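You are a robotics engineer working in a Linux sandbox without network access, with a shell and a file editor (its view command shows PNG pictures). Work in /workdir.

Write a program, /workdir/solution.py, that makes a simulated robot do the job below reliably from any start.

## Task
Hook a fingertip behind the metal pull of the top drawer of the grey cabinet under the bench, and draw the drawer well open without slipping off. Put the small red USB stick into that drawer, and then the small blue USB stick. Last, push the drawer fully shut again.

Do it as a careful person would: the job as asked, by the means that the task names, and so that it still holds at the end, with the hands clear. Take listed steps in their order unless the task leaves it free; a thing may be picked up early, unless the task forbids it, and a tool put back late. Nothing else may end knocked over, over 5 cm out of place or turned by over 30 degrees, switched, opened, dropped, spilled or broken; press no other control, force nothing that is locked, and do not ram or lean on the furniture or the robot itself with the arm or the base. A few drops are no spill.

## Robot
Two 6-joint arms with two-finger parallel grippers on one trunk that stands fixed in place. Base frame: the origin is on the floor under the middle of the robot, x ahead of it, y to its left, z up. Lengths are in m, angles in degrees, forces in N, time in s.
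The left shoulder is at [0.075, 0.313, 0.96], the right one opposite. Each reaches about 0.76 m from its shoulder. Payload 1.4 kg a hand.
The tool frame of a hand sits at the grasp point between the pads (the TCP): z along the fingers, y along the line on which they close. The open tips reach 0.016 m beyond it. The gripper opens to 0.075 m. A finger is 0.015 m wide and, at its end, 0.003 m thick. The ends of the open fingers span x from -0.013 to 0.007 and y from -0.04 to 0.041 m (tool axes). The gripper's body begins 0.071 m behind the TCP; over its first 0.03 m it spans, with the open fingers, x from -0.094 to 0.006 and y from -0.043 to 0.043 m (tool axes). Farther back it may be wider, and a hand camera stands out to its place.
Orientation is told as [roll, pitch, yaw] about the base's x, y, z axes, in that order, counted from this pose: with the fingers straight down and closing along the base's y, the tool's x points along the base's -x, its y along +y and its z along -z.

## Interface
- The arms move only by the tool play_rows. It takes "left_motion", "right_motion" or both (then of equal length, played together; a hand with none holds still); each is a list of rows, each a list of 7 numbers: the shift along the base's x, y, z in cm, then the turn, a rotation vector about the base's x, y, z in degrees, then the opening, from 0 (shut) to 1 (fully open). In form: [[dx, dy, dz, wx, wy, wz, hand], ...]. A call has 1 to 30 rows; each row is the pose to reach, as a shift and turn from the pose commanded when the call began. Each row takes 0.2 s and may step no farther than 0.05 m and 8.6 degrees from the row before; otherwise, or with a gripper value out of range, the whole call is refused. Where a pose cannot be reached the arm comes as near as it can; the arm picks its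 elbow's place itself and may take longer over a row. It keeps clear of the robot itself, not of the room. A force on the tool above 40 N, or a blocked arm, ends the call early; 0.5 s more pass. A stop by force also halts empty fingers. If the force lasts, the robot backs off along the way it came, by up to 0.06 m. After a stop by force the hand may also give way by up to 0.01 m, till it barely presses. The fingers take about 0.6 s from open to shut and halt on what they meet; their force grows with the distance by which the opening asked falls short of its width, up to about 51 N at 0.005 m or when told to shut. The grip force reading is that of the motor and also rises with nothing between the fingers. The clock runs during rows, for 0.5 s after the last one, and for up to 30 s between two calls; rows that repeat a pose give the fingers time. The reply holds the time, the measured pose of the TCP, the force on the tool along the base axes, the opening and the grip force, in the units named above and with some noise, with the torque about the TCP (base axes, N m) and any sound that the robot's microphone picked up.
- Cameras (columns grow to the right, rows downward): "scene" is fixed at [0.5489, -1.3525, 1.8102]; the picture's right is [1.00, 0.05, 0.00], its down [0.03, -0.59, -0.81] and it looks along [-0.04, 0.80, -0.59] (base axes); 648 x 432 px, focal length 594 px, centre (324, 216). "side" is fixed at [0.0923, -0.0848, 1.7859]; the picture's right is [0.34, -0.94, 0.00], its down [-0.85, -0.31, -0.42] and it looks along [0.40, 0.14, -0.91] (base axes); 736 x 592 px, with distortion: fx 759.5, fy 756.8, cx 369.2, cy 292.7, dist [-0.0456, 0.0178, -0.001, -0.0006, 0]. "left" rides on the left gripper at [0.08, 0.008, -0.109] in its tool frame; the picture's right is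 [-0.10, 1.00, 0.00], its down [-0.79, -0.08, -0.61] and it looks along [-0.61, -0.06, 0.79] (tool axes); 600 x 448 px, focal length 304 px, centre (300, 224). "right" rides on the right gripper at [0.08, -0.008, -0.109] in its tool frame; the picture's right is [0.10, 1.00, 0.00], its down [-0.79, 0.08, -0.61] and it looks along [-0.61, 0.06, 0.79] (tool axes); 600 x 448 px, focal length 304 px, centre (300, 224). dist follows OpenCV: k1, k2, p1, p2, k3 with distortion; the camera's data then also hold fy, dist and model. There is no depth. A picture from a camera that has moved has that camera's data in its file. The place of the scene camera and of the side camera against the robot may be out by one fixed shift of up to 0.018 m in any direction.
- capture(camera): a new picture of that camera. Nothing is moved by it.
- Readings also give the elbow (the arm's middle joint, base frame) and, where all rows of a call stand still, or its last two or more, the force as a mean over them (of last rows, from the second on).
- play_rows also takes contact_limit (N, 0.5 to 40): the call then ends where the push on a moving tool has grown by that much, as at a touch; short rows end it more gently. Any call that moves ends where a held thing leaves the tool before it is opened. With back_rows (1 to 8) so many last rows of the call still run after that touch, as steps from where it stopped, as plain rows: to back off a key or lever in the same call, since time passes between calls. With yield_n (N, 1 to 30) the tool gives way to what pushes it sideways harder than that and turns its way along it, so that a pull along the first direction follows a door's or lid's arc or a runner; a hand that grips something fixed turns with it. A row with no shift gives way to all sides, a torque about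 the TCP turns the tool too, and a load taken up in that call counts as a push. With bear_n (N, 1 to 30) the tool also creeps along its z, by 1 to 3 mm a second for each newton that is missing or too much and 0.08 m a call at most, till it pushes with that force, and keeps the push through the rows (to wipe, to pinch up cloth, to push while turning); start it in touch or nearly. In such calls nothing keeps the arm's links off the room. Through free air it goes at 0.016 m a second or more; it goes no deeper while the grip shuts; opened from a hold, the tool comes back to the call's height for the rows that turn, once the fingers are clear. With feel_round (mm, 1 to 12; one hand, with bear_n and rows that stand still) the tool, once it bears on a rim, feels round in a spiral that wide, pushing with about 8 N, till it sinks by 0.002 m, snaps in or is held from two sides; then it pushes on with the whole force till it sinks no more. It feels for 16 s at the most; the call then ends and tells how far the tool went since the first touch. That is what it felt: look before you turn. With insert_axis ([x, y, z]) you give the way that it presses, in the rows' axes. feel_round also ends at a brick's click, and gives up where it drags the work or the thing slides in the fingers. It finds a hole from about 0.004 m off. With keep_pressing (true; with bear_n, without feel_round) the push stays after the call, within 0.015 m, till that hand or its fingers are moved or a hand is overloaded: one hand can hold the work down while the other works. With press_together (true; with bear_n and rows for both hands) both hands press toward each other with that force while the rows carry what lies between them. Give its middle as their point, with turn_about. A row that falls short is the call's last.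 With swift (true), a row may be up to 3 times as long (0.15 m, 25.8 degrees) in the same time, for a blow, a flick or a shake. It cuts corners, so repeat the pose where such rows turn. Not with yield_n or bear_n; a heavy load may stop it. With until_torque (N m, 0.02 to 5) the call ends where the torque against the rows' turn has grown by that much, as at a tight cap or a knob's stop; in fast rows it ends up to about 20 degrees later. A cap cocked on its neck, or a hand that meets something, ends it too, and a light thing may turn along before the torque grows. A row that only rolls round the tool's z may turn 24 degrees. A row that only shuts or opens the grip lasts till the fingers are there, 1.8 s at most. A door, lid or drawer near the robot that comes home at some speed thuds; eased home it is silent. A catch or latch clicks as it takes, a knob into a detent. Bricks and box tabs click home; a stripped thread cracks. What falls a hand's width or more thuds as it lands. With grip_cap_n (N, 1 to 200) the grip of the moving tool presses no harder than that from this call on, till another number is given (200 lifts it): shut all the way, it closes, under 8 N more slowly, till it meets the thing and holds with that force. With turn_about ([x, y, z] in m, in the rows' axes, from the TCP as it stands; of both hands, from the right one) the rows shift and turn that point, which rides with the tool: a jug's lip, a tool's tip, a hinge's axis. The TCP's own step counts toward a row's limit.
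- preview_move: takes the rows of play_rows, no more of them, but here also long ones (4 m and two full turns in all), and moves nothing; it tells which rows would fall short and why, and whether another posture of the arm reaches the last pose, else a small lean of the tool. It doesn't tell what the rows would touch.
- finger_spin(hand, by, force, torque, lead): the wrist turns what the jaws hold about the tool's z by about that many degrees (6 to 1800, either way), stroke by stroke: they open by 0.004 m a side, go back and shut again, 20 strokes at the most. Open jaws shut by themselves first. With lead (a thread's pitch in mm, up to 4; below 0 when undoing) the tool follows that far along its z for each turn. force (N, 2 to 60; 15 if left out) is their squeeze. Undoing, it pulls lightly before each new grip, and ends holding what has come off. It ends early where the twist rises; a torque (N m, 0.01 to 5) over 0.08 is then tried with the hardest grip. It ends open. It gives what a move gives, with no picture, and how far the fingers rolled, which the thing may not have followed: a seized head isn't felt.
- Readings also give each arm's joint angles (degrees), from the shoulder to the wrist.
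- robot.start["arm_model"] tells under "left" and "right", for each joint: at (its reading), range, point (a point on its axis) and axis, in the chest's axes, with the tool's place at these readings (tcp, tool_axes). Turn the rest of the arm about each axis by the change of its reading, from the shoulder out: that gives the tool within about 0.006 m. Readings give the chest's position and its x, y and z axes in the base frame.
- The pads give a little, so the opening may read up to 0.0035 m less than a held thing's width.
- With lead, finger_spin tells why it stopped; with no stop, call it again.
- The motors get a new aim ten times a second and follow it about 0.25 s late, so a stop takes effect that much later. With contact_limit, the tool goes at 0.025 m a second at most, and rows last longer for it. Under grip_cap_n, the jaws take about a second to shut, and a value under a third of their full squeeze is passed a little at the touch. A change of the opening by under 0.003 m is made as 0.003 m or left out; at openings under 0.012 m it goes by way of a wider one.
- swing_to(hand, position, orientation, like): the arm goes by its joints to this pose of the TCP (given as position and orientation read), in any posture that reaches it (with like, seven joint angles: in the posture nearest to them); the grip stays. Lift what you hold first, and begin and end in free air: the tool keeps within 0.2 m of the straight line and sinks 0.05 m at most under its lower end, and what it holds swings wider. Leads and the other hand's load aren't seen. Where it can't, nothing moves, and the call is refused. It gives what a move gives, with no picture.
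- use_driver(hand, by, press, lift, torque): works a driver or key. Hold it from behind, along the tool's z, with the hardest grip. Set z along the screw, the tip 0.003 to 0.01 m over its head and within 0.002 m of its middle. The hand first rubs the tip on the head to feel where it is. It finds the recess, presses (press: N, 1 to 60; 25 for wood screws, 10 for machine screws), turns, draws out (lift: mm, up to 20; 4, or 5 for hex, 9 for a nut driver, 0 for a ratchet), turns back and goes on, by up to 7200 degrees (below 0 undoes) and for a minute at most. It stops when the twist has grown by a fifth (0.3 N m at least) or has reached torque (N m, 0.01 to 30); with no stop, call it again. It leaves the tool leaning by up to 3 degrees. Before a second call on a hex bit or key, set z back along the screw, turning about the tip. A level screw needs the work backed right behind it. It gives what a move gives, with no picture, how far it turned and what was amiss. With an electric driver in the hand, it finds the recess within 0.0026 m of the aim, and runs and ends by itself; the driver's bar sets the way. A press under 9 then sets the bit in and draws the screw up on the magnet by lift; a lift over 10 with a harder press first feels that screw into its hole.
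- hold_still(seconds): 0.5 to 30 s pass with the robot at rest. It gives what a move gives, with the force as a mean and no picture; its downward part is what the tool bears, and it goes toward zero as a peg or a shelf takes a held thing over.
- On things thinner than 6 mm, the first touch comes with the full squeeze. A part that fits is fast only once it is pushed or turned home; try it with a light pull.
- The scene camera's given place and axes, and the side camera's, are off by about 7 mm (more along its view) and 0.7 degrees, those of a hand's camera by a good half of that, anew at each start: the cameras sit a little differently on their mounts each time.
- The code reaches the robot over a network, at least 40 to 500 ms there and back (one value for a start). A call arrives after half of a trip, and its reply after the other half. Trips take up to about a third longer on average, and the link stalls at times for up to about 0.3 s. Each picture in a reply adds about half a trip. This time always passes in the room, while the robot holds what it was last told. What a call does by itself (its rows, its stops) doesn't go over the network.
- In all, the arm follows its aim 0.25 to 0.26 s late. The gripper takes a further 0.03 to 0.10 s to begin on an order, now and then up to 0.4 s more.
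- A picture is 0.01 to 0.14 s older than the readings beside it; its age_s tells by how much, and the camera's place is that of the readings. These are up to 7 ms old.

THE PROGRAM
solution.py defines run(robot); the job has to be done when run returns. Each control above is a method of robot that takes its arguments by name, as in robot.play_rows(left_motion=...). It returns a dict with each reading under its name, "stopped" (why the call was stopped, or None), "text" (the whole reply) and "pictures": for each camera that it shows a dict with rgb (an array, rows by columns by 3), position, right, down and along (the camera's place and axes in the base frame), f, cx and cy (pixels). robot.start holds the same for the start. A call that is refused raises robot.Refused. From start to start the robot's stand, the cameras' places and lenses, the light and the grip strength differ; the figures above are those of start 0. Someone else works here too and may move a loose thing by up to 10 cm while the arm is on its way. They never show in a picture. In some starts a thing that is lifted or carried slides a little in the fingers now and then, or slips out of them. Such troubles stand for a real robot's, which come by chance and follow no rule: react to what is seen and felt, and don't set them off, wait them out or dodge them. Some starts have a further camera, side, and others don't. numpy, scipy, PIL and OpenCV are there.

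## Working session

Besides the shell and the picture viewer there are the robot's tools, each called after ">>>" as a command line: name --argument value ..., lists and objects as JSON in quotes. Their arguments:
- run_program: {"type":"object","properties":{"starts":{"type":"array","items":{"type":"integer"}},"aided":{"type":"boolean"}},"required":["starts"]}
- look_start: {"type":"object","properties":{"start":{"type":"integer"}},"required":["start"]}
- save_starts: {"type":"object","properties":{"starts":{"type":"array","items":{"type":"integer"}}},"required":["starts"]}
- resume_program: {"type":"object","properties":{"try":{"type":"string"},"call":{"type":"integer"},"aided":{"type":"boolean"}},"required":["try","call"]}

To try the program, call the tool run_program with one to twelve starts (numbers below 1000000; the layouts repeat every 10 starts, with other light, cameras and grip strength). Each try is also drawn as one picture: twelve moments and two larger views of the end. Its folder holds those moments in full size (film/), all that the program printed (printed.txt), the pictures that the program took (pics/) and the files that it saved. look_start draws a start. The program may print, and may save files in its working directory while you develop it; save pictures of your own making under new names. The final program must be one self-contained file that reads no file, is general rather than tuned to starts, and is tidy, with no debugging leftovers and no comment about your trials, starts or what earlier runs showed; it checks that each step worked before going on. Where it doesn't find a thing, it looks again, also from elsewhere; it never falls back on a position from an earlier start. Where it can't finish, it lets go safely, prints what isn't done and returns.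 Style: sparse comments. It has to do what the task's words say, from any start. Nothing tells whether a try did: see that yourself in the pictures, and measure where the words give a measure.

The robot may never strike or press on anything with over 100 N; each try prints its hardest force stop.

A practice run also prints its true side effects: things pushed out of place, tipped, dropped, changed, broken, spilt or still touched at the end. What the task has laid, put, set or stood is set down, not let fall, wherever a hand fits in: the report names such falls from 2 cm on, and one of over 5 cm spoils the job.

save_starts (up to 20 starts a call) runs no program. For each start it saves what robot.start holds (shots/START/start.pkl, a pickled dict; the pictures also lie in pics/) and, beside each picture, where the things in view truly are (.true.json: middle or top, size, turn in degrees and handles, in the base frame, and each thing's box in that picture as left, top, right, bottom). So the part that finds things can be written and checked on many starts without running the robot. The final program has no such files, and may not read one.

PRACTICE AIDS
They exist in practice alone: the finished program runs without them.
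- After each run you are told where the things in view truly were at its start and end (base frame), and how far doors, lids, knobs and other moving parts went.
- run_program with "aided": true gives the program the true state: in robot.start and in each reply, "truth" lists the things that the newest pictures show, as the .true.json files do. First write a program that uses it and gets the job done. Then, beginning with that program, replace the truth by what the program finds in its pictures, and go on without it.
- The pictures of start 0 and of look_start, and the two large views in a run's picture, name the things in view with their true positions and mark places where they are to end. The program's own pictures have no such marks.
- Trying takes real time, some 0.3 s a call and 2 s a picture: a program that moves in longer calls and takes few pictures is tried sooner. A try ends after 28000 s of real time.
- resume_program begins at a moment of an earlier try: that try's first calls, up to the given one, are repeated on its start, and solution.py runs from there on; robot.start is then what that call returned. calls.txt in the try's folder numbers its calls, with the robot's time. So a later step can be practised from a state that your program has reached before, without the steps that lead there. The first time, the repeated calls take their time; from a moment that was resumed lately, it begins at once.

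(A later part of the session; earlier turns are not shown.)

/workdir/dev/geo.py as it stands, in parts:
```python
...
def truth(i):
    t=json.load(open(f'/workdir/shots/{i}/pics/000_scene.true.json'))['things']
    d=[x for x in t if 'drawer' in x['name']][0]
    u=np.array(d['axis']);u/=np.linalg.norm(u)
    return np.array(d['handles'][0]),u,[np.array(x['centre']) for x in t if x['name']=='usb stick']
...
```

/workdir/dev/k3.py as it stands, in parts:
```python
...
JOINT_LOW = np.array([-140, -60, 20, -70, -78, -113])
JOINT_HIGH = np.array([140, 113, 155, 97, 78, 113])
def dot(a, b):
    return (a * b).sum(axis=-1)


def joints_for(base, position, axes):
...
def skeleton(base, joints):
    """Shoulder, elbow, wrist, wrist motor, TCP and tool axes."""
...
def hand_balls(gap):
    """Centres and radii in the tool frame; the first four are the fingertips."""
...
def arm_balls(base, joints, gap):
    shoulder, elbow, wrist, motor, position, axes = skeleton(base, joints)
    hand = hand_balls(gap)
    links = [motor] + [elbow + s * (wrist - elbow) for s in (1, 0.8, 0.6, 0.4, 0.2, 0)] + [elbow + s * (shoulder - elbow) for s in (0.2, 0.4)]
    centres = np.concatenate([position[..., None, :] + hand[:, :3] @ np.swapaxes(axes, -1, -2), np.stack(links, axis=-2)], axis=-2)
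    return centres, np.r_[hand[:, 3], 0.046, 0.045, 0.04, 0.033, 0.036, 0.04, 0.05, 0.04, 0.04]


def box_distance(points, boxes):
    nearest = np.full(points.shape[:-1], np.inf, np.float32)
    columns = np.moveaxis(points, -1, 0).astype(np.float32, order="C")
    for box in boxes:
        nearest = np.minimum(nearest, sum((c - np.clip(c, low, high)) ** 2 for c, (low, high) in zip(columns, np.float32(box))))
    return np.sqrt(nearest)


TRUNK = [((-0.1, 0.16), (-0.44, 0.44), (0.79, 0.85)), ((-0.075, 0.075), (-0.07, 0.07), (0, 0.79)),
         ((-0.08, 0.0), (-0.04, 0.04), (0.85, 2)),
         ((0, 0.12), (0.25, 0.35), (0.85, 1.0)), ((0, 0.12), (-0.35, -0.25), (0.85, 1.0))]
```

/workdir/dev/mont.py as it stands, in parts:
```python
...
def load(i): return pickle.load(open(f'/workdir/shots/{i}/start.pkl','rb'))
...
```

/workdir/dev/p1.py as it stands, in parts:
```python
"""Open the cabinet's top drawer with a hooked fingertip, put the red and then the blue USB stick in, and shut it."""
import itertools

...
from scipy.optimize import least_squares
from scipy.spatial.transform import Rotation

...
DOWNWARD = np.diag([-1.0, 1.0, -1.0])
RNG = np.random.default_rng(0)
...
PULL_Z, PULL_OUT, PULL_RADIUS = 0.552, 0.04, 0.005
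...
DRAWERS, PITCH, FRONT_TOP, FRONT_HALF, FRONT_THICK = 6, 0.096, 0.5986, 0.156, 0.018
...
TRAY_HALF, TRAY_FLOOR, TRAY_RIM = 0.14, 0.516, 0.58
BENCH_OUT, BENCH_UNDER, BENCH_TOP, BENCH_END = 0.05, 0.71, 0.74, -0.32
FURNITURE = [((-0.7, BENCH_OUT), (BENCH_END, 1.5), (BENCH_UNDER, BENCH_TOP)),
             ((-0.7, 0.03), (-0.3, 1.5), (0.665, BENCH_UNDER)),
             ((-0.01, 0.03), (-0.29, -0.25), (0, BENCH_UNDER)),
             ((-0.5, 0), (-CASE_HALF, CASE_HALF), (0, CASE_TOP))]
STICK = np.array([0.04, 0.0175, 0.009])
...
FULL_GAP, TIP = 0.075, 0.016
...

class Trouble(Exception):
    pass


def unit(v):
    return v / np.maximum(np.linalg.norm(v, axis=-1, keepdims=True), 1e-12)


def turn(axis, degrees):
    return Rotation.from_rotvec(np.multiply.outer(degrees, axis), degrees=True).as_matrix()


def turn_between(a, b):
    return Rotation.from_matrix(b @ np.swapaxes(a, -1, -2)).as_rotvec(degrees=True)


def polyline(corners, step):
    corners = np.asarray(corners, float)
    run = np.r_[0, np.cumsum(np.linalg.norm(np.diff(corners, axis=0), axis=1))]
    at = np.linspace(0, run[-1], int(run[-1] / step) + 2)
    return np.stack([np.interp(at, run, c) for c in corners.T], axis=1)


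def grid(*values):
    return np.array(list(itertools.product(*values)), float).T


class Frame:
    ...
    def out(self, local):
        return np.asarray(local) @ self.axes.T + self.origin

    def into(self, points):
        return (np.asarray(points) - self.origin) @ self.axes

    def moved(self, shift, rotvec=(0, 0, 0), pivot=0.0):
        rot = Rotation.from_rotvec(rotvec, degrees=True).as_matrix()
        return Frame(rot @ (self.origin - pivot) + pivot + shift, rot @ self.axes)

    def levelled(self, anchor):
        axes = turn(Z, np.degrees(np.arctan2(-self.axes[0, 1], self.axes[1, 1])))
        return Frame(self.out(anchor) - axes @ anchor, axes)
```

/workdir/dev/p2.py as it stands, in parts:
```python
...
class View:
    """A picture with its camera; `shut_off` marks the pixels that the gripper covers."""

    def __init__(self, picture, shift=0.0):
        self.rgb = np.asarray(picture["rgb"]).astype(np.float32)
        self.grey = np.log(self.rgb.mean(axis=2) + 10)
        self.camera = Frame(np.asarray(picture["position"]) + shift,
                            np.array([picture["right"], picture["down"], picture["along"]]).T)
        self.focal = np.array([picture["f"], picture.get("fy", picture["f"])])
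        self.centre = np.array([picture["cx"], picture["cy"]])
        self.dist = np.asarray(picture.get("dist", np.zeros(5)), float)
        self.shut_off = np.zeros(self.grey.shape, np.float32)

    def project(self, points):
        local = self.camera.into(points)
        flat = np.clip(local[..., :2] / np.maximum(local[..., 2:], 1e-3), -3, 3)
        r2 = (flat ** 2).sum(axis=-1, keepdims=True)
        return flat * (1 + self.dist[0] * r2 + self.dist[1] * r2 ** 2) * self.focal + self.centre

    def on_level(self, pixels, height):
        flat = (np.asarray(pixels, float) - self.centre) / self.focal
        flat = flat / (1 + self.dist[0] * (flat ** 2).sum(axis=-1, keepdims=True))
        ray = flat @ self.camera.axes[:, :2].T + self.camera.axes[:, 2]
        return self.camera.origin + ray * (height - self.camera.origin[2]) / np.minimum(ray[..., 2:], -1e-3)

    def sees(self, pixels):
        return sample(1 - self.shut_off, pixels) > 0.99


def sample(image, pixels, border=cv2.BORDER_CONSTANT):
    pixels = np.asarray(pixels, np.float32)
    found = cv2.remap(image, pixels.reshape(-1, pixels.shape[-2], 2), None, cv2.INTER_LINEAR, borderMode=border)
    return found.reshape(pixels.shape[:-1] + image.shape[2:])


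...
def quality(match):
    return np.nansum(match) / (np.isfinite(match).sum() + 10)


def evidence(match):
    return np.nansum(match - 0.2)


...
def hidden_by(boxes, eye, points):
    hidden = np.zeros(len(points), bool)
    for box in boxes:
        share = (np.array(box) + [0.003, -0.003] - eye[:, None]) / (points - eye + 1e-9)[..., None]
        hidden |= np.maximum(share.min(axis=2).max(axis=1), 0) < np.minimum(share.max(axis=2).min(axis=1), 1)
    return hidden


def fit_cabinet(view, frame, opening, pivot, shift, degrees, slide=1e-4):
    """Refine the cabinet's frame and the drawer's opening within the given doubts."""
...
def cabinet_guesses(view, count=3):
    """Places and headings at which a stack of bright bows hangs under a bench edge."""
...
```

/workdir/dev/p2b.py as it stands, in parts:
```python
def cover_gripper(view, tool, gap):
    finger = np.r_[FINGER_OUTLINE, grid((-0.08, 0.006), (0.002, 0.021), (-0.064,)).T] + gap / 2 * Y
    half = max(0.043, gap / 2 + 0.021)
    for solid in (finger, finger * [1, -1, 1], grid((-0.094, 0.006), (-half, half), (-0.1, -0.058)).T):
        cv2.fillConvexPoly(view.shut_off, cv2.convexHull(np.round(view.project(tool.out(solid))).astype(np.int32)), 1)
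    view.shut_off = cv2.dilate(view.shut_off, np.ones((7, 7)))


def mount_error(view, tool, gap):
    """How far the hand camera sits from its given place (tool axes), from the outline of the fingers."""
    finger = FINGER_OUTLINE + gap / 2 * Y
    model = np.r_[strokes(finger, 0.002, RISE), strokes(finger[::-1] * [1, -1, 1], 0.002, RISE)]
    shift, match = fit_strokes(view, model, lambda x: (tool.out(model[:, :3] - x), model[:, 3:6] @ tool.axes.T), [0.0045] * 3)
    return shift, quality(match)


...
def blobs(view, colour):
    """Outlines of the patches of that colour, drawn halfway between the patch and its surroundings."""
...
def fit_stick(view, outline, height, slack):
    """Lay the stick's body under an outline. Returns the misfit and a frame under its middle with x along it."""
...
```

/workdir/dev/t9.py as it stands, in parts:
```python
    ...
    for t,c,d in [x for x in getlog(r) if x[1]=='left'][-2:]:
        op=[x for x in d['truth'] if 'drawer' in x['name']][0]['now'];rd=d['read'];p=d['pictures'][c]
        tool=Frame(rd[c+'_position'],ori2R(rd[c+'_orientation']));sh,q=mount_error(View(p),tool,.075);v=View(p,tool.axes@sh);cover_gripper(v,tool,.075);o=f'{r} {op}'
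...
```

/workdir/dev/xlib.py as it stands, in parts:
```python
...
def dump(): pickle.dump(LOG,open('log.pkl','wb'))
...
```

View /workdir/view/a.png

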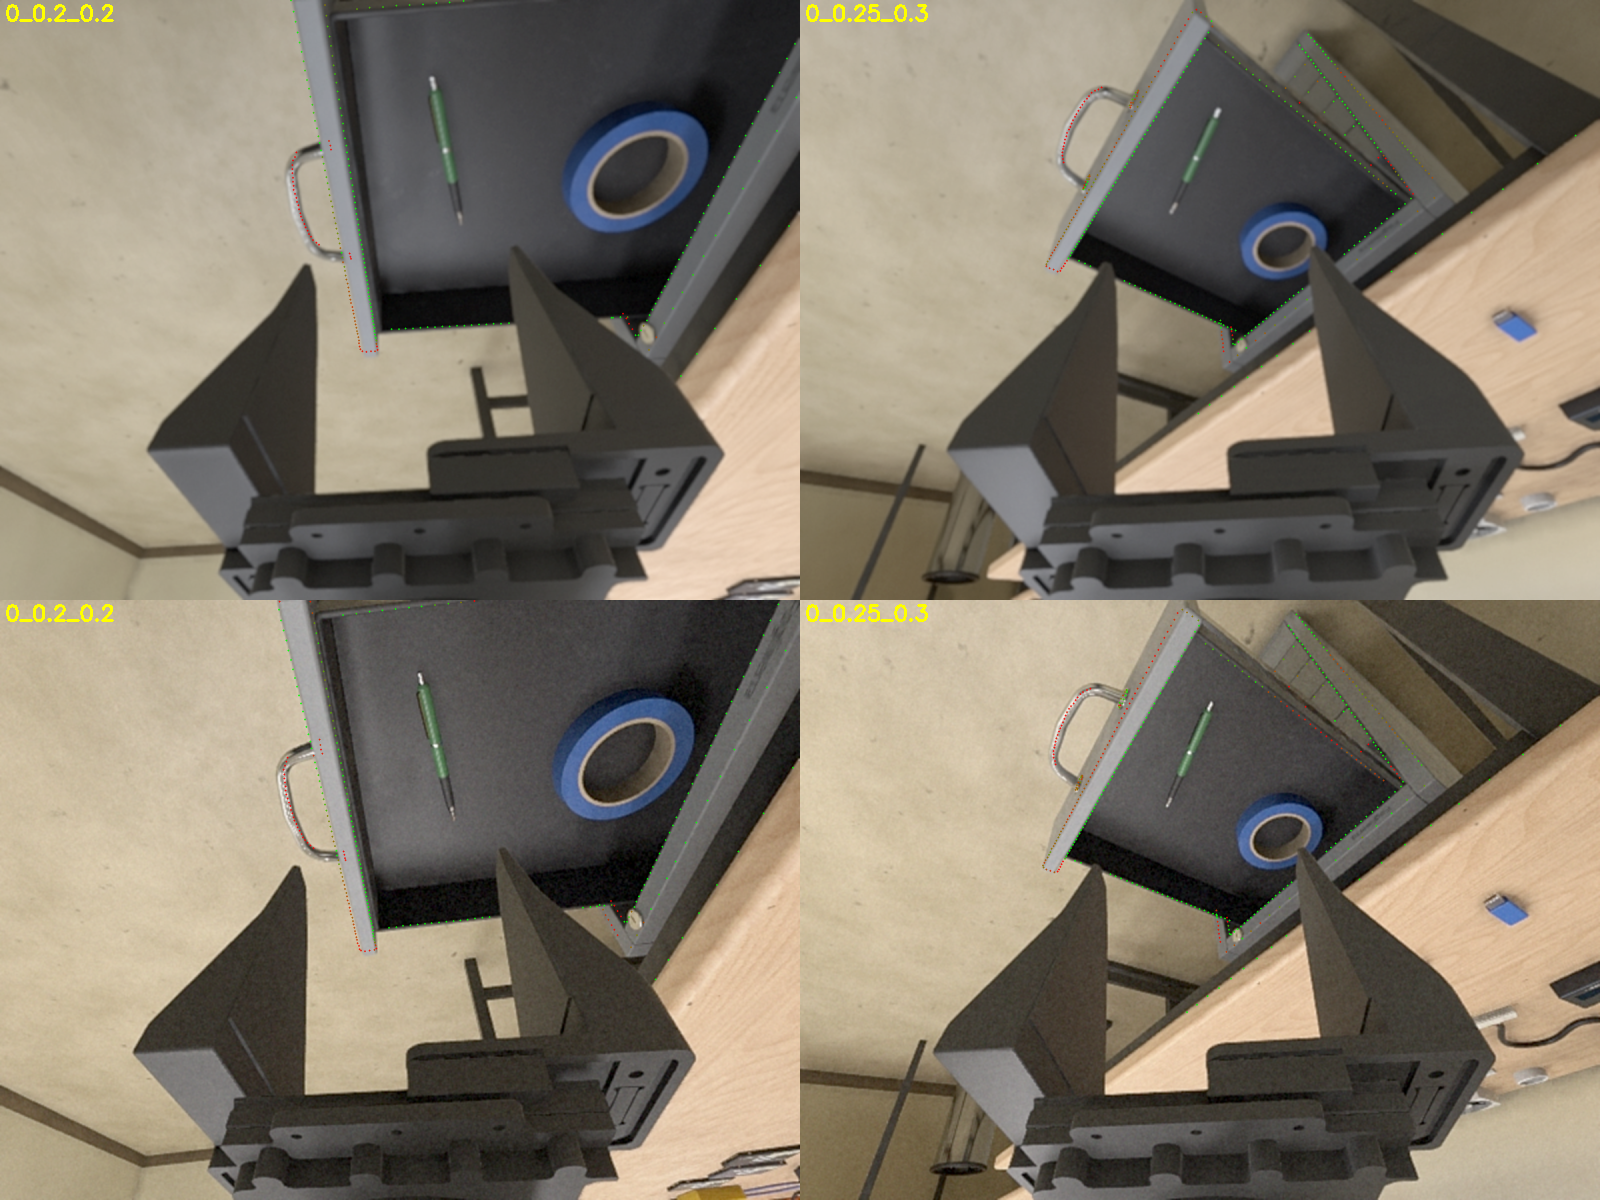

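```bash
cd /workdir/dev && sed -i 's/^from scipy.spatial.transform import Rotation/from scipy.spatial import cKDTree\nfrom scipy.spatial.transform import Rotation, Slerp/' p1.py && cat > p3.py <<'EOF'
class Room:
    """What is known to be in the arms' way; loose things are point clouds in the cabinet frame."""

    def __init__(self):
        self.cabinet, self.opening = None, 0.0
        self.things = {}

    def fittings(self, opening, pull):
        under = FRONT_TOP - PITCH
        boxes = FURNITURE + [((-0.7, -0.26), (BENCH_END, 1.5), (BENCH_TOP, BENCH_TOP + 0.09)),
                             ((0, PULL_OUT + PULL_RADIUS), (-0.06, 0.06), (0, PULL_Z - PITCH + PULL_RADIUS)),
                             ((opening - FRONT_THICK - 0.004, opening), (-FRONT_HALF, FRONT_HALF), (under, FRONT_TOP)),
                             ((0, opening), (-TRAY_HALF, TRAY_HALF), (under, TRAY_FLOOR)),
                             ((0, opening), (-TRAY_HALF - 0.005, -TRAY_HALF), (under, TRAY_RIM)),
                             ((0, opening), (TRAY_HALF, TRAY_HALF + 0.005), (under, TRAY_RIM))]
        bow = ((opening, opening + PULL_OUT + PULL_RADIUS), (-0.06, 0.06), (PULL_Z - PULL_RADIUS, PULL_Z + PULL_RADIUS))
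        return boxes + [bow] * pull

    def clearance(self, hand, joints, gap, touching=False, opening=None):
        """Free space round each ball of the arm; with `touching`, balls near the fingertips need less of it."""
        centres, radii = arm_balls(hand.base, joints, gap)
        parked = ((0, 0.4), sorted(-hand.sign * np.array([0.26, 0.52])), (0.95, 1.3))
        free = box_distance(centres, TRUNK + [parked]) - 0.012
        if self.cabinet is not None:
            local = self.cabinet.into(centres)
            room = box_distance(local, self.fittings(max(self.opening if opening is None else opening, 0), opening is None))
            balls = hand_balls(gap)
            for cloud in self.things.values():
                near = cKDTree(cloud).query(local[..., :len(balls), :], distance_upper_bound=0.08)[0] - 0.006
                room[..., :len(balls)] = np.minimum(room[..., :len(balls)], near)
            if touching:
                room[..., :len(balls)] += np.maximum(0.03 - 0.3 * np.hypot(balls[:, 0], balls[:, 2] - TIP), 0)
            free = np.minimum(free, room)
        return free - radii

    def cost(self, hand, positions, axes, gap, wanted, least, **options):
        """How awkward these tool poses are: infinite if out of reach or with under `least` of free space."""
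        joints = joints_for(hand.base, positions, axes)
        spare = np.minimum(joints - JOINT_LOW, JOINT_HIGH - joints)
        cost = np.where((spare > 0).all(axis=-1), 6 * (np.maximum(1 - spare / 20, 0) ** 2).sum(axis=-1), np.inf)
        able = np.isfinite(cost)
        free = self.clearance(hand, joints[able], gap, **options).min(axis=-1)
        cost[able] += np.where(free > least, 10 * (np.maximum(wanted - free, 0) / (wanted - least)) ** 2, np.inf)
        return cost


# ---------------------------------------------------------------- planning

def plan_route(room, hand, goal, margin):
    """Tool poses along a short free way in joint space."""
    ends = np.array([joints_for(hand.base, pose.origin, pose.axes) for pose in (hand.tool, goal)])
    end_balls = arm_balls(hand.base, ends, hand.gap)[0]
    end_free = room.clearance(hand, ends, hand.gap)
    for keep, spread in itertools.product((margin, margin / 2), (0, 8, 16, 16, 30, 30)):
        knots = np.tile(np.linspace(*ends, 4), (120 if spread else 1, 1, 1))
        knots[:, 1:3] = np.clip(knots[:, 1:3] + RNG.normal(size=knots[:, 1:3].shape) * spread * [1, 1, 1, 0.7, 0.5, 0.7],
                                np.minimum(JOINT_LOW, ends.min(axis=0)), np.maximum(JOINT_HIGH, ends.max(axis=0)))
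        paths = np.concatenate([np.linspace(knots[:, k], knots[:, k + 1], 16, axis=1)[:, 1:] for k in range(3)], axis=1)
        balls = arm_balls(hand.base, paths, hand.gap)[0]
        need = np.minimum(*[free - 0.004 + 0.2 * np.linalg.norm(balls - at, axis=-1) for free, at in zip(end_free, end_balls)])
        clear = (room.clearance(hand, paths, hand.gap) > np.minimum(need, keep)).all(axis=(1, 2))
        if clear.any():
            length = np.linalg.norm(np.diff(balls, axis=1), axis=-1).sum(axis=(1, 2))
            return [Frame(*pose) for pose in zip(*skeleton(hand.base, paths[np.where(clear, length, np.inf).argmin()])[4:])]
    raise Trouble("no free way for the arm")


def plan_view(room, hand, target, eye, margin):
    """A tool pose whose camera sees the target above the fingers from near `eye`, and its cost."""
    count = 4000
    axes = Rotation.from_rotvec(RNG.normal(size=(count, 3)) * [0.35, 0.35, 0]).as_matrix() @ turn(Z, RNG.uniform(-180, 180, count)) @ DOWNWARD
    rays = unit(RNG.normal(size=(count, 3)) * [0.1, 0.04, 0] + [0, -0.3, 1]) @ hand.mount.axes.T
    distance = np.linalg.norm(target - eye)
    eyes = target - distance * RNG.uniform(0.9, 1.25, (count, 1)) * (axes @ rays[..., None])[..., 0]
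    positions = eyes - axes @ hand.mount.origin
    change = joints_for(hand.base, positions, axes) - joints_for(hand.base, hand.tool.origin, hand.tool.axes)
    cost = (dot(eyes - eye, eyes - eye) / (0.2 * distance) ** 2 + dot(change, change) / 80 ** 2 + 4 * (1 + axes[:, 2, 2])
            + room.cost(hand, positions, axes, FULL_GAP, margin + 0.02, margin))
    return cost.min(), Frame(positions[cost.argmin()], axes[cost.argmin()])


def finger_pose(axes, out, up):
    """TCP (cabinet frame) that puts the open finger nearest the front there, its blade centred on the pull."""
    tip = axes[..., 2] * TIP - axes[..., 1] * np.sign(axes[..., :1, 1]) * (FULL_GAP / 2 + 0.0015)
    blade = axes @ unit(np.array([0.38, 0, 1]))
    return np.multiply.outer(out, X) - HOOK_DEPTH * blade[..., 1:2] / blade[..., 2:] * Y + (PULL_Z + up) * Z - tip


def slant(axes):
    """How far the finger's blade runs outward for each metre upward."""
    return -axes[..., 2, 1] / axes[..., 0, 1]


def tip_at_bar(axes, pushing):
    return PULL_OUT + (0.011 if pushing else -0.007) - HOOK_DEPTH * slant(axes)


def plan_slide(room, hands, openings, pushing):
    """Choose a hand and its axes (cabinet frame) for each of these rising openings; a pull may end short of the last."""
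    angles = np.arange(-40, 51, 5), np.arange(-15, 41, 5), np.arange(-20, 21, 10)
    shape = [len(a) for a in angles]

    def axes_for(side, tilt, lean, twist):
        return turn(Z, side * twist) @ turn(Y, lean) @ turn(X, side * tilt) @ turn(Z, side * 90) @ DOWNWARD

    tilt, lean, twist = grid(*angles)
    moves = 0.15 * np.abs(np.indices((3, 3, 3)) - 1).sum(axis=0)
    plans = []
    for hand, side in itertools.product(hands, (-1, 1)):
        axes = axes_for(side, tilt, lean, twist)

        def cost_at(opening, out=0.0, rise=0.0):
            positions = finger_pose(axes, opening + tip_at_bar(axes, pushing) + out, rise - HOOK_DEPTH)
            return room.cost(hand, room.cabinet.out(positions), room.cabinet.axes @ axes, FULL_GAP, 0.025, 0.005,
                             touching=True, opening=opening).reshape(shape)

        costs = [cost_at(opening) for opening in openings]
        style = ((tilt / 50) ** 2 + ((lean - 8 * pushing) / 18) ** 2 + (twist / 15) ** 2).reshape(shape)
        entry = cost_at(openings[0], -0.01) if pushing else cost_at(openings[0], 0.05 * slant(axes) - 0.006, 0.05)
        totals = [2 * costs[0] + 2 * entry + style]
        for k in range(1, len(openings)):
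            reached = ndimage.grey_erosion(np.minimum(totals[-1], 1e9), structure=-moves, mode="nearest")
            totals.append(reached + 0.4 * (np.maximum(costs[k], costs[k if pushing else max(k - 2, 0)]) + style))
        for last in range(len(openings) - 1, -1, -1)[:1 if pushing else 4]:
            total = totals[last] + cost_at(openings[last], 0.05 * slant(axes) + (0.015 if pushing else -0.02), 0.05)
            states = [np.array(np.unravel_index(total.argmin(), shape))]
            for earlier in totals[:last][::-1]:
                around = np.pad(earlier, 1, constant_values=np.inf)[tuple(slice(i, i + 3) for i in states[-1])] + moves
                states.append(np.clip(states[-1] + np.unravel_index(around.argmin(), moves.shape) - 1, 0, np.array(shape) - 1))
            path = [ndimage.gaussian_filter1d(1.0 * a[i], 0.8, mode="nearest") for a, i in zip(angles, np.array(states[::-1]).T)]
            plans.append((total.min() + 250 * (openings[-1] - openings[last]), hand, axes_for(side, *path)))
    cost, hand, path = min(plans, key=lambda plan: plan[0])
    if cost > 1e6:
        raise Trouble("neither hand can follow the drawer's pull")
    return hand, path


def tips_on(axes, point, gap):
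    """TCP that stands the lower fingertip on the level of this point, with the point between the fingers."""
    drop = np.abs(axes[..., 2:, 1]) * gap / 2 + np.abs(axes[..., 2:, 0]) * 0.004
    return point - axes[..., 2] * [0.012, 0.012, TIP] + drop * Z


def plan_grasp(room, hands, stick):
    """The hand, its axes and the opening for pinching the stick across its width."""
    flip, skew, lean, bank = grid((0, 180), np.arange(-32, 33, 8), np.arange(-35, 61, 5), np.arange(-12, 13, 4))
    axes = stick.axes @ turn(Z, flip + skew) @ turn(X, bank) @ turn(Y, -lean) @ DOWNWARD
    style = (skew / 12) ** 2 + (lean / 20) ** 2 + (bank / 5) ** 2
    plans = []
    for hand, (gap, extra) in itertools.product(hands, ((0.046, 0), (0.032, 3))):
        positions = tips_on(axes, stick.origin, gap)
        cost = style + extra + sum(room.cost(hand, positions + rise * Z, axes, gap, 0.024, 0.01, touching=True) / 2 for rise in (0, 0.05))
        plans.append((cost.min(), hand, axes[cost.argmin()], gap))
    cost, *plan = min(plans, key=lambda plan: plan[0])
    if not np.isfinite(cost):
        raise Trouble("the stick is out of both hands' reach")
    return plan


def plan_carry(room, hand, stick_axes):
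    """Poses that take the held stick, low and never over open floor, to a free spot on the drawer's bottom."""
    cabinet = room.cabinet
    x, y, spin, tip = grid(np.arange(0.1, room.opening - 0.045, 0.015), np.arange(-0.105, 0.11, 0.015), np.arange(-90, 91, 15), (-16, -8, 0, 8, 16))
    spots = np.c_[x, y, np.full(len(x), TRAY_FLOOR)]
    axes = turn(Z, spin) @ cabinet.axes.T @ hand.tool.axes @ turn(Y, tip)
    lengthwise = axes @ hand.tool.axes.T @ stick_axes[:, 0]
    footprint = spots + np.array([0.025 * lengthwise, -0.025 * lengthwise, 0.015 * axes[..., 1], -0.015 * axes[..., 1]])
    free = np.minimum(TRAY_HALF - np.abs(footprint[..., 1]), room.opening - FRONT_THICK - footprint[..., 0])
    free = np.minimum(free, cKDTree(room.things["drawer"][:, :2]).query(footprint[..., :2])[0]).min(axis=0) - 0.01
    cost = np.where(free > 0.008, (np.maximum(0.035 - free, 0) / 0.008) ** 2 + (spin / 70) ** 2 + (tip / 10) ** 2, np.inf)
    positions = tips_on(axes, spots, STICK[1])
    start = cabinet.into(hand.tool.origin)
    for rise, touching in ((0, True), (0.05, False), (np.maximum(start[2] - positions[:, 2:], 0.1), False)):
        able = np.isfinite(cost)
        cost[able] += room.cost(hand, cabinet.out(positions + rise * Z)[able], cabinet.axes @ axes[able], 0.032, 0.03, 0.012, touching=touching)
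    for k in np.argsort(cost)[:min(np.isfinite(cost).sum(), 300)]:
        above = np.r_[positions[k, :2], max(start[2], positions[k, 2] + 0.1)]
        edge = [np.r_[max(start[0], 0.02), np.clip(start[1], -0.07, 0.07), above[2]]] if start[2] > BENCH_TOP else []
        points = polyline([start, np.r_[start[:2], above[2]], *edge, above], 0.01)
        turned = Slerp([0, 1], Rotation.from_matrix([hand.tool.axes, cabinet.axes @ axes[k]]))(np.linspace(0, 1, len(points))).as_matrix()
        if np.isfinite(room.cost(hand, cabinet.out(points[2:]), turned[2:], STICK[1], 0.03, 0.012, touching=True)).all():
            return [Frame(*pose) for pose in zip(cabinet.out(points), turned)], Frame(cabinet.out(positions[k]), turned[-1])
    raise Trouble("no free spot in the drawer is within reach")


# ---------------------------------------------------------------- moving

class Hand:
    def __init__(self, robot, side):
        self.robot, self.side = robot, side
        self.sign = 1 if side == "left" else -1
        self.base = robot.start["chest position"] + np.array(robot.start["arm_model"][side]["point"][0]) * [1, 1, 0]
        self.parking = Frame(self.base + [0.19, self.sign * 0.1, 0.02], DOWNWARD)
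        self.read(robot.start)
        self.aim, self.asked_gap = self.tool, FULL_GAP
        camera = View(robot.start["pictures"][side]).camera
        self.mount = Frame(self.tool.into(camera.origin), self.tool.axes.T @ camera.axes)
        self.mount_errors = []

    def read(self, reply):
        angles = Rotation.from_euler("xyz", reply[self.side + "_orientation"], degrees=True)
        self.tool = Frame(reply[self.side + "_position"], angles.as_matrix() @ DOWNWARD)
        self.gap = reply[self.side + "_finger_gap"]

    def look(self, picture=None):
        picture = picture or self.robot.capture(camera=self.side)["pictures"][self.side]
        view = View(picture)
        axes = view.camera.axes @ self.mount.axes.T
        tool = Frame(view.camera.origin - axes @ self.mount.origin, axes)
        if self.gap > 0.07 and len(self.mount_errors) < 5:
            error, fit = mount_error(view, tool, self.gap)
            if fit > 0.3:
                self.mount_errors.append(error)
        if self.mount_errors:
            view.camera = view.camera.moved(axes @ np.median(self.mount_errors, axis=0))
        cover_gripper(view, tool, self.gap)
        return view

    def play(self, positions, axes):
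        rows = np.c_[(positions - self.aim.origin) * 100, turn_between(self.aim.axes, axes), np.full(len(axes), self.asked_gap / FULL_GAP)]
        reply = self.robot.play_rows(**{self.side + "_motion": rows.tolist()})
        self.read(reply)
        cut_short = reply["stopped"] or next((reply[key] for key in reply if "out of reach" in key), None)
        self.aim = self.tool if cut_short else Frame(positions[-1], axes[-1])
        if cut_short:
            raise Trouble(f"the {self.side} arm stopped: {cut_short}")

    def follow(self, poses, speed, rest=1):
        """Go through the poses at up to `speed` (m/s), easing in and out."""
        points = np.array([pose.origin for pose in (self.aim, *poses)])
        axes = np.array([pose.axes for pose in (self.aim, *poses)])
        rows = np.maximum(np.linalg.norm(np.diff(points, axis=0), axis=1) / (0.2 * speed),
                          np.linalg.norm(turn_between(axes[:-1], axes[1:]), axis=1) / min(6, 50 * speed))
        run = np.r_[0, np.cumsum(rows + 1e-6)]
        bounds = np.linspace(0, run[-1], int(run[-1] / 24) + 2)
        for begin, end in zip(bounds, bounds[1:]):
            count = int(end - begin) + 3
            pace = np.minimum(np.minimum(np.arange(count) + 0.5, count - 0.5 - np.arange(count)) / 2, 1)
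            at = np.r_[np.minimum(begin + (end - begin) * np.cumsum(pace) / pace.sum(), end), [end] * rest]
            self.play(np.stack([np.interp(at, run, c) for c in points.T], axis=1), Slerp(run, Rotation.from_matrix(axes))(at).as_matrix())

    def reach(self, goal, speed=0.05, within=0.003, tries=3):
        """Go to the pose, aiming off by what the soft joints fall short. Tells whether it got there."""
        for _ in range(tries):
            lead = self.aim.origin - self.tool.origin
            self.follow([goal.moved(unit(lead) * min(np.linalg.norm(lead), 0.02))], speed)
            if np.linalg.norm(self.tool.origin - goal.origin) < within:
                return True
        return False

    def shift(self, by, speed=0.05):
        self.follow([self.aim.moved(by)], speed)

    def grip(self, gap):
        if gap != self.asked_gap:
            self.asked_gap = gap
            self.follow([self.aim], 0.05, rest=2)

    def touch_down(self, limit):
        """Sink in small steps until the hand stops following, then ease off."""
        top, behind = self.tool.origin[2], []
        while top - self.tool.origin[2] < limit:
            behind.append(self.tool.origin[2] - self.aim.origin[2])
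            if behind[-1] - min(behind[-4:]) > 0.005:
                self.shift(0.002 * Z)
                return
            self.shift(-0.004 * Z)
        raise Trouble("the hand met no surface")


EOF
cat > p4.py <<'EOF'
# ---------------------------------------------------------------- the job

class Job:
    def __init__(self, robot):
        self.robot = robot
        self.room = Room()
        self.hands = [Hand(robot, side) for side in ("left", "right")]
        self.hand = self.hands[0]
        self.fixed_cameras = [name for name in ("side", "scene") if name in robot.start["pictures"]]
        self.held = None

    def fixed_views(self):
        for name in self.fixed_cameras:
            yield View(self.robot.capture(camera=name)["pictures"][name])

    def travel(self, goal, margin=0.035, hand=None):
        hand = hand or self.hand
        hand.follow(plan_route(self.room, hand, goal, margin), 0.16)

    def use(self, hand):
        for other in self.hands:
            if other is not hand and np.linalg.norm(other.tool.origin - other.parking.origin) > 0.03:
                self.travel(other.parking, 0.05, other)
        self.hand = hand

    def look_from(self, eye, target, margin=0.035):
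        """Take a hand-camera picture of a place in the cabinet frame, keeping to the working hand if it can."""
        plans = {hand: plan_view(self.room, hand, *self.room.cabinet.out([target, eye]), margin) for hand in self.hands}
        hand = min(plans, key=lambda hand: plans[hand][0] + 10 * (hand is not self.hand))
        if not np.isfinite(plans[hand][0]):
            raise Trouble("no hand can get a view")
        self.use(hand)
        hand.grip(FULL_GAP)
        self.travel(plans[hand][1], margin)
        return hand.look()

    def adopt(self, seen):
        """Take over a fitted frame as it lies about the fingers; any tilt in it is the arm's own error."""
        self.room.cabinet = seen.levelled(seen.into(self.hand.tool.origin))

    def refit(self, view, shift, degrees, slide=1e-4, openings=None):
        fits = [fit_cabinet(view, self.room.cabinet, opening, self.hand.tool.origin, shift, degrees, slide)
                for opening in ([self.room.opening] * 3 if openings is None else openings)]
        seen, opening, match = max(fits, key=lambda fit: evidence(fit[2]))
        if quality(match) < 0.28 or evidence(match) < 15:
            raise Trouble("the cabinet is not seen where it was expected")
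        self.adopt(seen)
        self.room.opening = opening
        return seen

    # -- finding the cabinet

    def search_views(self):
        pictures = self.robot.start["pictures"]
        yield [View(pictures[name]) for name in self.fixed_cameras]
        self.use(None)
        yield list(self.fixed_views())
        for heading, hand in itertools.product((-30, 10), self.hands):
            self.use(hand)
            self.travel(Frame(*skeleton(hand.base, np.array([hand.sign * heading, 0, 92, 88, 0, 0]))[4:]))
            yield [hand.look()]

    def find_cabinet(self):
        for hand in self.hands:
            hand.look(self.robot.start["pictures"][hand.side])
        for views in self.search_views():
            fits = [fit_cabinet(view, guess, 0.0, guess.out(0.5 * Z), 0.015, np.array([1, 1, 4]))
                    for view in views for guess in cabinet_guesses(view)]
            seen, _, match = max(fits, key=lambda fit: evidence(fit[2]) - (fit[0].out(PULL_Z * Z)[2] - PULL_Z) ** 2 / 0.008 ** 2)
            if evidence(match) < 15:
                continue
            self.room.cabinet = seen.levelled(PULL_Z * Z)
            self.room.cabinet.origin[2] = 0
            try:
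                self.use(plan_slide(self.room, self.hands, np.arange(0, DRAW_TO + 0.01, 0.02), False)[0])
                self.refit(self.look_from((0.3, 0, 0.95), (0.02, 0, 0.48), 0.07), 0.02, 3)
                return
            except Trouble as trouble:
                print(f"Looking again: {trouble}")
        raise Trouble("the cabinet was not found")

    # -- the drawer

    def view_front(self):
        eye = np.array([0.24, 0.12 * np.sign(self.room.cabinet.into(self.hand.base)[1]), 0.76]) + self.room.opening / 2 * X
        return self.look_from(eye, (0.02 + self.room.opening / 2, 0, 0.51), 0.04)

    def view_drawer(self, anywhere=False):
        """Look into the drawer, measure its opening and note what lies in it."""
        room = self.room
        aside = 0.12 * np.sign(room.cabinet.into(self.hand.base)[1])
        view = self.look_from((0.26, aside, 0.92), (0.17, 0, TRAY_FLOOR))
        seen = self.refit(view, 0.01, 2.5, 0.012, np.r_[[room.opening] * 3, np.arange(0, 0.38, 0.03) if anywhere else []])
        room.things["drawer"] = drawer_contents(view, seen, room.opening)
        return view, seen

    def finger_at(self, axes, out, up):
        return Frame(self.room.cabinet.out(finger_pose(axes, out, up)), self.room.cabinet.axes @ axes)

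    def finger_out(self):
        cabinet, tool = self.room.cabinet, self.hand.tool
        return (cabinet.into(tool.origin) - finger_pose(cabinet.axes.T @ tool.axes, 0.0, 0.0))[0]

    def open_drawer(self):
        room = self.room
        if room.opening < 0.05:
            self.refit(self.view_front(), 0.01, 3, 0.003)
        elif self.view_drawer(anywhere=True) and room.opening > WELL_OPEN:
            return
        openings = np.linspace(room.opening, DRAW_TO, int((DRAW_TO - room.opening) / 0.02) + 2)
        hand, path = plan_slide(room, self.hands, openings, False)
        self.use(hand)
        hand.grip(FULL_GAP)

        def entering(rise):
            inset = min(0.02, tip_at_bar(path[0], False) - 0.008)
            return self.finger_at(path[0], room.opening + inset + rise * slant(path[0]), rise - HOOK_DEPTH)

        self.travel(entering(0.085).moved(0.025 * room.cabinet.axes[:, 0]))
        self.refit(hand.look(), 0.007, 3)
        hand.reach(entering(0.05))
        self.refit(hand.look(), 0.004, 3)
        try:
            hand.reach(entering(0.033), within=0.004)
            if not hand.reach(entering(0), 0.03, within=0.006):
                raise Trouble("the finger did not go in behind the pull")
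            lead = (hand.aim.origin - hand.tool.origin) * Z
            poses = [self.finger_at(axes, opening + tip_at_bar(axes, False), -HOOK_DEPTH).moved(lead) for axes, opening in zip(path, openings)]
            for part in np.array_split(poses, 3):
                hand.follow(part, 0.05)
                room.opening = self.finger_out() - tip_at_bar(room.cabinet.axes.T @ hand.tool.axes, False)
        finally:
            self.unhook()
        self.view_drawer(anywhere=True)
        if room.opening < WELL_OPEN:
            raise Trouble(f"the drawer came out only {room.opening:.2f} m")

    def unhook(self):
        hand, cabinet = self.hand, self.room.cabinet
        hand.follow([Frame(hand.tool.origin - 0.004 * cabinet.axes[:, 0], hand.aim.axes)], 0.04)
        hand.shift(cabinet.axes @ [0.065 * slant(cabinet.axes.T @ hand.aim.axes), 0, 0.065])

    def shut_drawer(self):
        room = self.room
        openings = np.linspace(0, room.opening + 0.015, int(room.opening / 0.02) + 2)
        hand, path = plan_slide(room, self.hands, openings, True)
        self.use(hand)
        hand.grip(FULL_GAP)
        outward = room.cabinet.axes[:, 0]
        poses = [self.finger_at(axes, opening + tip_at_bar(axes, True), -HOOK_DEPTH) for axes, opening in zip(path, openings)][::-1]
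        self.travel(poses[0].moved(0.055 * Z + (0.01 + 0.055 * slant(path[-1])) * outward))
        hand.reach(poses[0].moved(0.01 * outward), within=0.006, tries=2)
        lead = (hand.aim.origin - hand.tool.origin) * Z
        room.things.clear()
        try:
            hand.follow([pose.moved(lead) for pose in poses], 0.05)
            stalls = 0
            for _ in range(10):
                before = self.finger_out()
                hand.shift(-0.008 * outward, 0.02)
                stalls = stalls + 1 if before - self.finger_out() < 0.002 else 0
                if stalls == 3:
                    break
        finally:
            room.opening = max(self.finger_out() - tip_at_bar(room.cabinet.axes.T @ hand.tool.axes, True) - 0.008, 0)
            hand.follow([Frame(hand.tool.origin + 0.04 * outward, hand.aim.axes)], 0.06)
        self.refit(self.view_front(), 0.01, 3, 0.008)
        if room.opening > 0.003:
            raise Trouble(f"the drawer still stands {room.opening * 1000:.0f} mm open")

    # -- the sticks

    def sticks_in(self, view, colour, frame=None):
        """Sticks of that colour on the bench or in the drawer, the best match first."""
        frame = frame or self.room.cabinet
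        view = view.within(frame)
        found = []
        for outline, height in itertools.product(blobs(view, colour), (BENCH_TOP, TRAY_FLOOR)):
            x, y, _ = view.on_level(outline.mean(axis=0), height)
            if (-0.35 < x < BENCH_OUT + 0.03 and abs(y) < 0.4) if height == BENCH_TOP else (-0.05 < x < self.room.opening and abs(y) < FRONT_HALF):
                misfit, stick = fit_stick(view, outline, height, 0.01)
                if misfit < 2:
                    stick.origin[2] = height
                    found.append((misfit, stick))
        return [stick for _, stick in sorted(found, key=lambda item: item[0])]

    def find_stick(self, colour):
        def views():
            yield from ((view, None) for view in self.fixed_views())
            for y in (-0.08, 0.15, -0.22):
                yield self.look_from((0.08, y, 1.05), (-0.08, y, BENCH_TOP)), None
                if y == -0.08:
                    yield self.view_drawer()

        for view, frame in views():
            for stick in self.sticks_in(view, colour, frame)[:2]:
                if stick.origin[2] == TRAY_FLOOR:
                    near = self.view_drawer()
                else:
                    near = self.look_from(stick.origin + [0.12, 0, 0.22], stick.origin), None
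                for other in {"red", "blue"} - {colour}:
                    self.room.things["bench"] = np.reshape([s.out(grid((-0.025, -0.01, 0.01, 0.025), (-0.005, 0.005), (0.005,)).T)
                                                            for s in self.sticks_in(near[0], other, near[1])], (-1, 3))
                for found in self.sticks_in(near[0], colour, near[1]):
                    return Frame(self.room.cabinet.out(found.origin), self.room.cabinet.axes @ found.axes)
        raise Trouble(f"the {colour} stick was not found")

    def sight(self, colour, height, slack):
        """The stick as the working hand's camera sees it now."""
        view = self.hand.look()
        fits = [fit_stick(view, outline, height, slack) for outline in blobs(view, colour)]
        misfit, stick = min(fits, key=lambda fit: fit[0], default=(np.inf, None))
        if misfit > 2.5:
            raise Trouble(f"the {colour} stick is no longer in view")
        return stick

    def pick(self, colour):
        stick = self.find_stick(colour)
        height = stick.origin[2]
        for _ in range(4):
            planned = Frame(np.r_[stick.origin[:2], height], stick.axes)
            hand, axes, gap = plan_grasp(self.room, self.hands, planned)
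            self.use(hand)
            self.travel(Frame(tips_on(axes, planned.origin + 0.05 * Z, gap), axes), 0.03)
            stick = self.sight(colour, height, 0.01)
            if np.linalg.norm(stick.origin - planned.origin) < 0.025 and abs(stick.axes[:, 0] @ planned.axes[:, 1]) < 0.15:
                break
        else:
            raise Trouble(f"the {colour} stick does not lie still")
        hand.grip(gap)
        try:
            for _ in range(3):
                hand.reach(Frame(tips_on(axes, stick.origin + 0.02 * Z, gap), axes))
                hovering, stick = stick, self.sight(colour, stick.origin[2], 0.005)
                if np.linalg.norm(stick.origin - hovering.origin) > 0.02:
                    raise Trouble(f"the {colour} stick has moved")
                hand.reach(Frame(tips_on(axes, stick.origin + 0.011 * Z, gap), axes), within=0.004)
                hand.touch_down(0.035)
                between = hand.tool.origin - tips_on(hand.tool.axes, np.zeros(3), gap)
                stick = self.sight(colour, between[2], 0.003)
                along, across, above = stick.into(between)
                if abs(along) < 0.008 and abs(across) < 0.009 and above < 0.004:
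                    break
            else:
                raise Trouble(f"the fingers did not settle round the {colour} stick")
            hand.grip(0.0)
            if hand.gap > 0.005:
                self.held = hand.tool.axes.T @ stick.axes
            else:
                hand.grip(gap)
        finally:
            hand.follow([Frame(hand.tool.origin + 0.04 * Z, hand.aim.axes)], 0.05)

    def check_held(self):
        if self.held is None or self.hand.gap < 0.005:
            self.held = None
            raise Trouble("the stick is not in the fingers")

    def put_down(self):
        hand = self.hand
        self.check_held()
        way, spot = plan_carry(self.room, hand, hand.tool.axes @ self.held)
        hand.follow(way[1:] + [spot.moved(0.05 * Z)], 0.12)
        self.check_held()
        hand.reach(spot.moved(0.025 * Z), within=0.005)
        hand.touch_down(0.05)
        self.check_held()
        hand.grip(hand.gap + 0.016)
        self.held = None
        hand.shift(0.1 * Z, 0.08)

    def stow(self, colour):
        if self.held is None or self.hand.gap < 0.005:
            self.held = None
            self.pick(colour)
        self.put_down()
        view, seen = self.view_drawer()
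        if not any(stick.origin[2] == TRAY_FLOOR for stick in self.sticks_in(view, colour, seen)):
            raise Trouble(f"the {colour} stick is not seen in the drawer")

    def withdraw(self):
        if self.held is not None:
            self.hand.touch_down(0.3)
            self.hand.grip(self.hand.gap + 0.016)
            self.held = None
            self.hand.shift(0.08 * Z)
        self.use(None)


def attempt(robot, step, tries):
    for _ in range(tries):
        try:
            step()
            return True
        except (Trouble, robot.Refused) as trouble:
            print(f"Trouble: {trouble}")
    return False


def run(robot):
    job = Job(robot)
    steps = [("find the cabinet", job.find_cabinet, 2),
             ("open the top drawer", job.open_drawer, 5),
             ("put the red stick in", lambda: job.stow("red"), 7),
             ("put the blue stick in", lambda: job.stow("blue"), 7),
             ("shut the drawer", job.shut_drawer, 4)]
    while steps and attempt(robot, *steps[0][1:]):
        print(f"Done: {steps.pop(0)[0]}")
    left = [name for name, _, _ in steps]
    if not attempt(robot, job.withdraw, 3):
        left.append("take the hands clear")
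    if left:
        print("Not done: " + ", ".join(left))
EOF
cat >> p2b.py <<'EOF'
def drawer_contents(view, frame, opening):
    """Points (cabinet frame) on whatever stands out from the drawer's plain bottom."""
    xs, ys = np.arange(0, max(opening - 0.035, 0.01), 0.002), np.arange(-TRAY_HALF + 0.012, TRAY_HALF - 0.012, 0.002)
    floor = grid(xs, ys, [TRAY_FLOOR + 0.004]).T.reshape(len(xs), len(ys), 3)
    pixels = view.project(frame.out(floor))
    walls = [((-0.1, opening), (y - 0.007, y + 0.007), (TRAY_FLOOR, TRAY_RIM + 0.012)) for y in (-TRAY_HALF, TRAY_HALF)]
    front = ((opening - FRONT_THICK - 0.01, opening), (-FRONT_HALF, FRONT_HALF), (TRAY_FLOOR, FRONT_TOP + 0.006))
    hidden = hidden_by(FURNITURE + walls + [front], frame.into(view.camera.origin), floor.reshape(-1, 3)).reshape(floor.shape[:2])
    shade = np.log(cv2.GaussianBlur(sample(view.rgb, pixels), (0, 0), 1) + 15)
    tint = shade - shade.mean(axis=2, keepdims=True)
    odd = ((np.linalg.norm(tint - np.median(tint, axis=(0, 1)), axis=2) > 0.17)
           | (np.abs(shade.mean(axis=2) - ndimage.median_filter(shade.mean(axis=2), 19)) > 0.2))
    points = floor[::2, ::2][(odd & view.sees(pixels) & ~ndimage.binary_dilation(hidden, iterations=2))[::2, ::2]]
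    return np.r_[points, points + 0.014 * Z]


EOF
python - <<'EOF'
s=open('p2.py').read()
s=s.replace("def __init__(self, picture, shift=0.0):","def __init__(self, picture):").replace('''Frame(np.asarray(picture["position"]) + shift,
                            np.array(''','''Frame(picture["position"], np.array(''')
s=s.replace('''    def sees(self, pixels):''','''    def within(self, frame):
        view = copy.copy(self)
        view.camera = Frame(frame.into(self.camera.origin), frame.axes.T @ self.camera.axes)
        return view

    def sees(self, pixels):''')
open('p2.py','w').write(s)
s=open('p1.py').read()
s=s.replace("import itertools","import copy\nimport itertools").replace("\n\nclass Trouble","\nHOOK_DEPTH, DRAW_TO, WELL_OPEN = 0.025, 0.34, 0.25\n\n\nclass Trouble")
open('p1.py','w').write(s)
EOF
cat > dbg.py <<'EOF'


# ======== dev only
import pickle, time, functools, traceback
np.set_printoptions(precision=3, suppress=True, linewidth=220)
_L = []; _T = []; _J = {}
def _say(*a): _T.append(' '.join(str(x) for x in a))
_print = print
def print(*a): _print(*a); _say('!!', *a)
class _R:
    def __init__(s, r): s.r = r; s.start = r.start; s.Refused = r.Refused; s.last = r.start; s.n = 0
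    def capture(s, camera):
        d = s.r.capture(camera=camera); s.n += 1; job = _J['job']; c = job.room.cabinet
        who = [f.name for f in traceback.extract_stack()[-5:-1]]
        _L.append(dict(n=s.n, cam=camera, pic=d['pictures'][camera], truth=d.get('truth'), who=who, read={k: v for k, v in s.last.items() if k != 'pictures'},
                       cab=None if c is None else (c.origin.copy(), c.axes.copy()), opening=job.room.opening, mount={h.side: list(h.mount_errors) for h in job.hands}))
        _say(s.n, 'PIC', len(_L) - 1, camera, who[-3:], [(t.get('now', t['centre'])) for t in d.get('truth', []) if 'drawer' in t['name'] or 'usb' in t['name']])
        return d
    def play_rows(s, **k):
        d = s.r.play_rows(**k); s.n += 1; s.last = d
        for key in d:
            if 'sound' in key or 'heard' in key or 'micro' in key: print('sound', s.n, key, d[key])
        return d
def _wrap(obj, name, show):
    f = getattr(obj, name) if not isinstance(obj, dict) else obj[name]
    @functools.wraps(f)
    def g(*a, **k):
        t = time.process_time(); r = f(*a, **k); _say('  ', name, show(r, *a), f'[{time.process_time() - t:.1f}s]'); return r
    obj.__setitem__(name, g) if isinstance(obj, dict) else setattr(obj, name, g)
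def _eul(R): return Rotation.from_matrix(R @ DOWNWARD).as_euler('yxz', degrees=True).round()
G = globals()
_wrap(Hand, 'play', lambda r, h, P, A: f"{_J['r'].n} {h.side[0]} t{_J['r'].last['time']} n{len(P)} p{(h.tool.origin * 1e3).round(1)} lag{((h.tool.origin - h.aim.origin) * 1e3).round(1)}{turn_between(h.aim.axes, h.tool.axes).round(1)} F{_J['r'].last[h.side + '_wrist_force']} g{h.gap} e{joints_for(h.base, h.aim.origin, h.aim.axes)[2]:.0f}")
_wrap(G, 'fit_cabinet', lambda r, *a: f"{r[0].out([.04, 0, PULL_Z])} {Rotation.from_matrix(r[0].axes).as_euler('xyz', degrees=True).round(1)} op{r[1]:.4f} q{quality(r[2]):.2f} e{evidence(r[2]):.0f}")
_wrap(G, 'fit_stick', lambda r, *a: f"{r[0]:.2f}" + ('' if r[1] is None else f" {(r[1].origin * 1e3).round(1)} {np.degrees(np.arctan2(r[1].axes[1, 0], r[1].axes[0, 0])) % 180:.0f}"))
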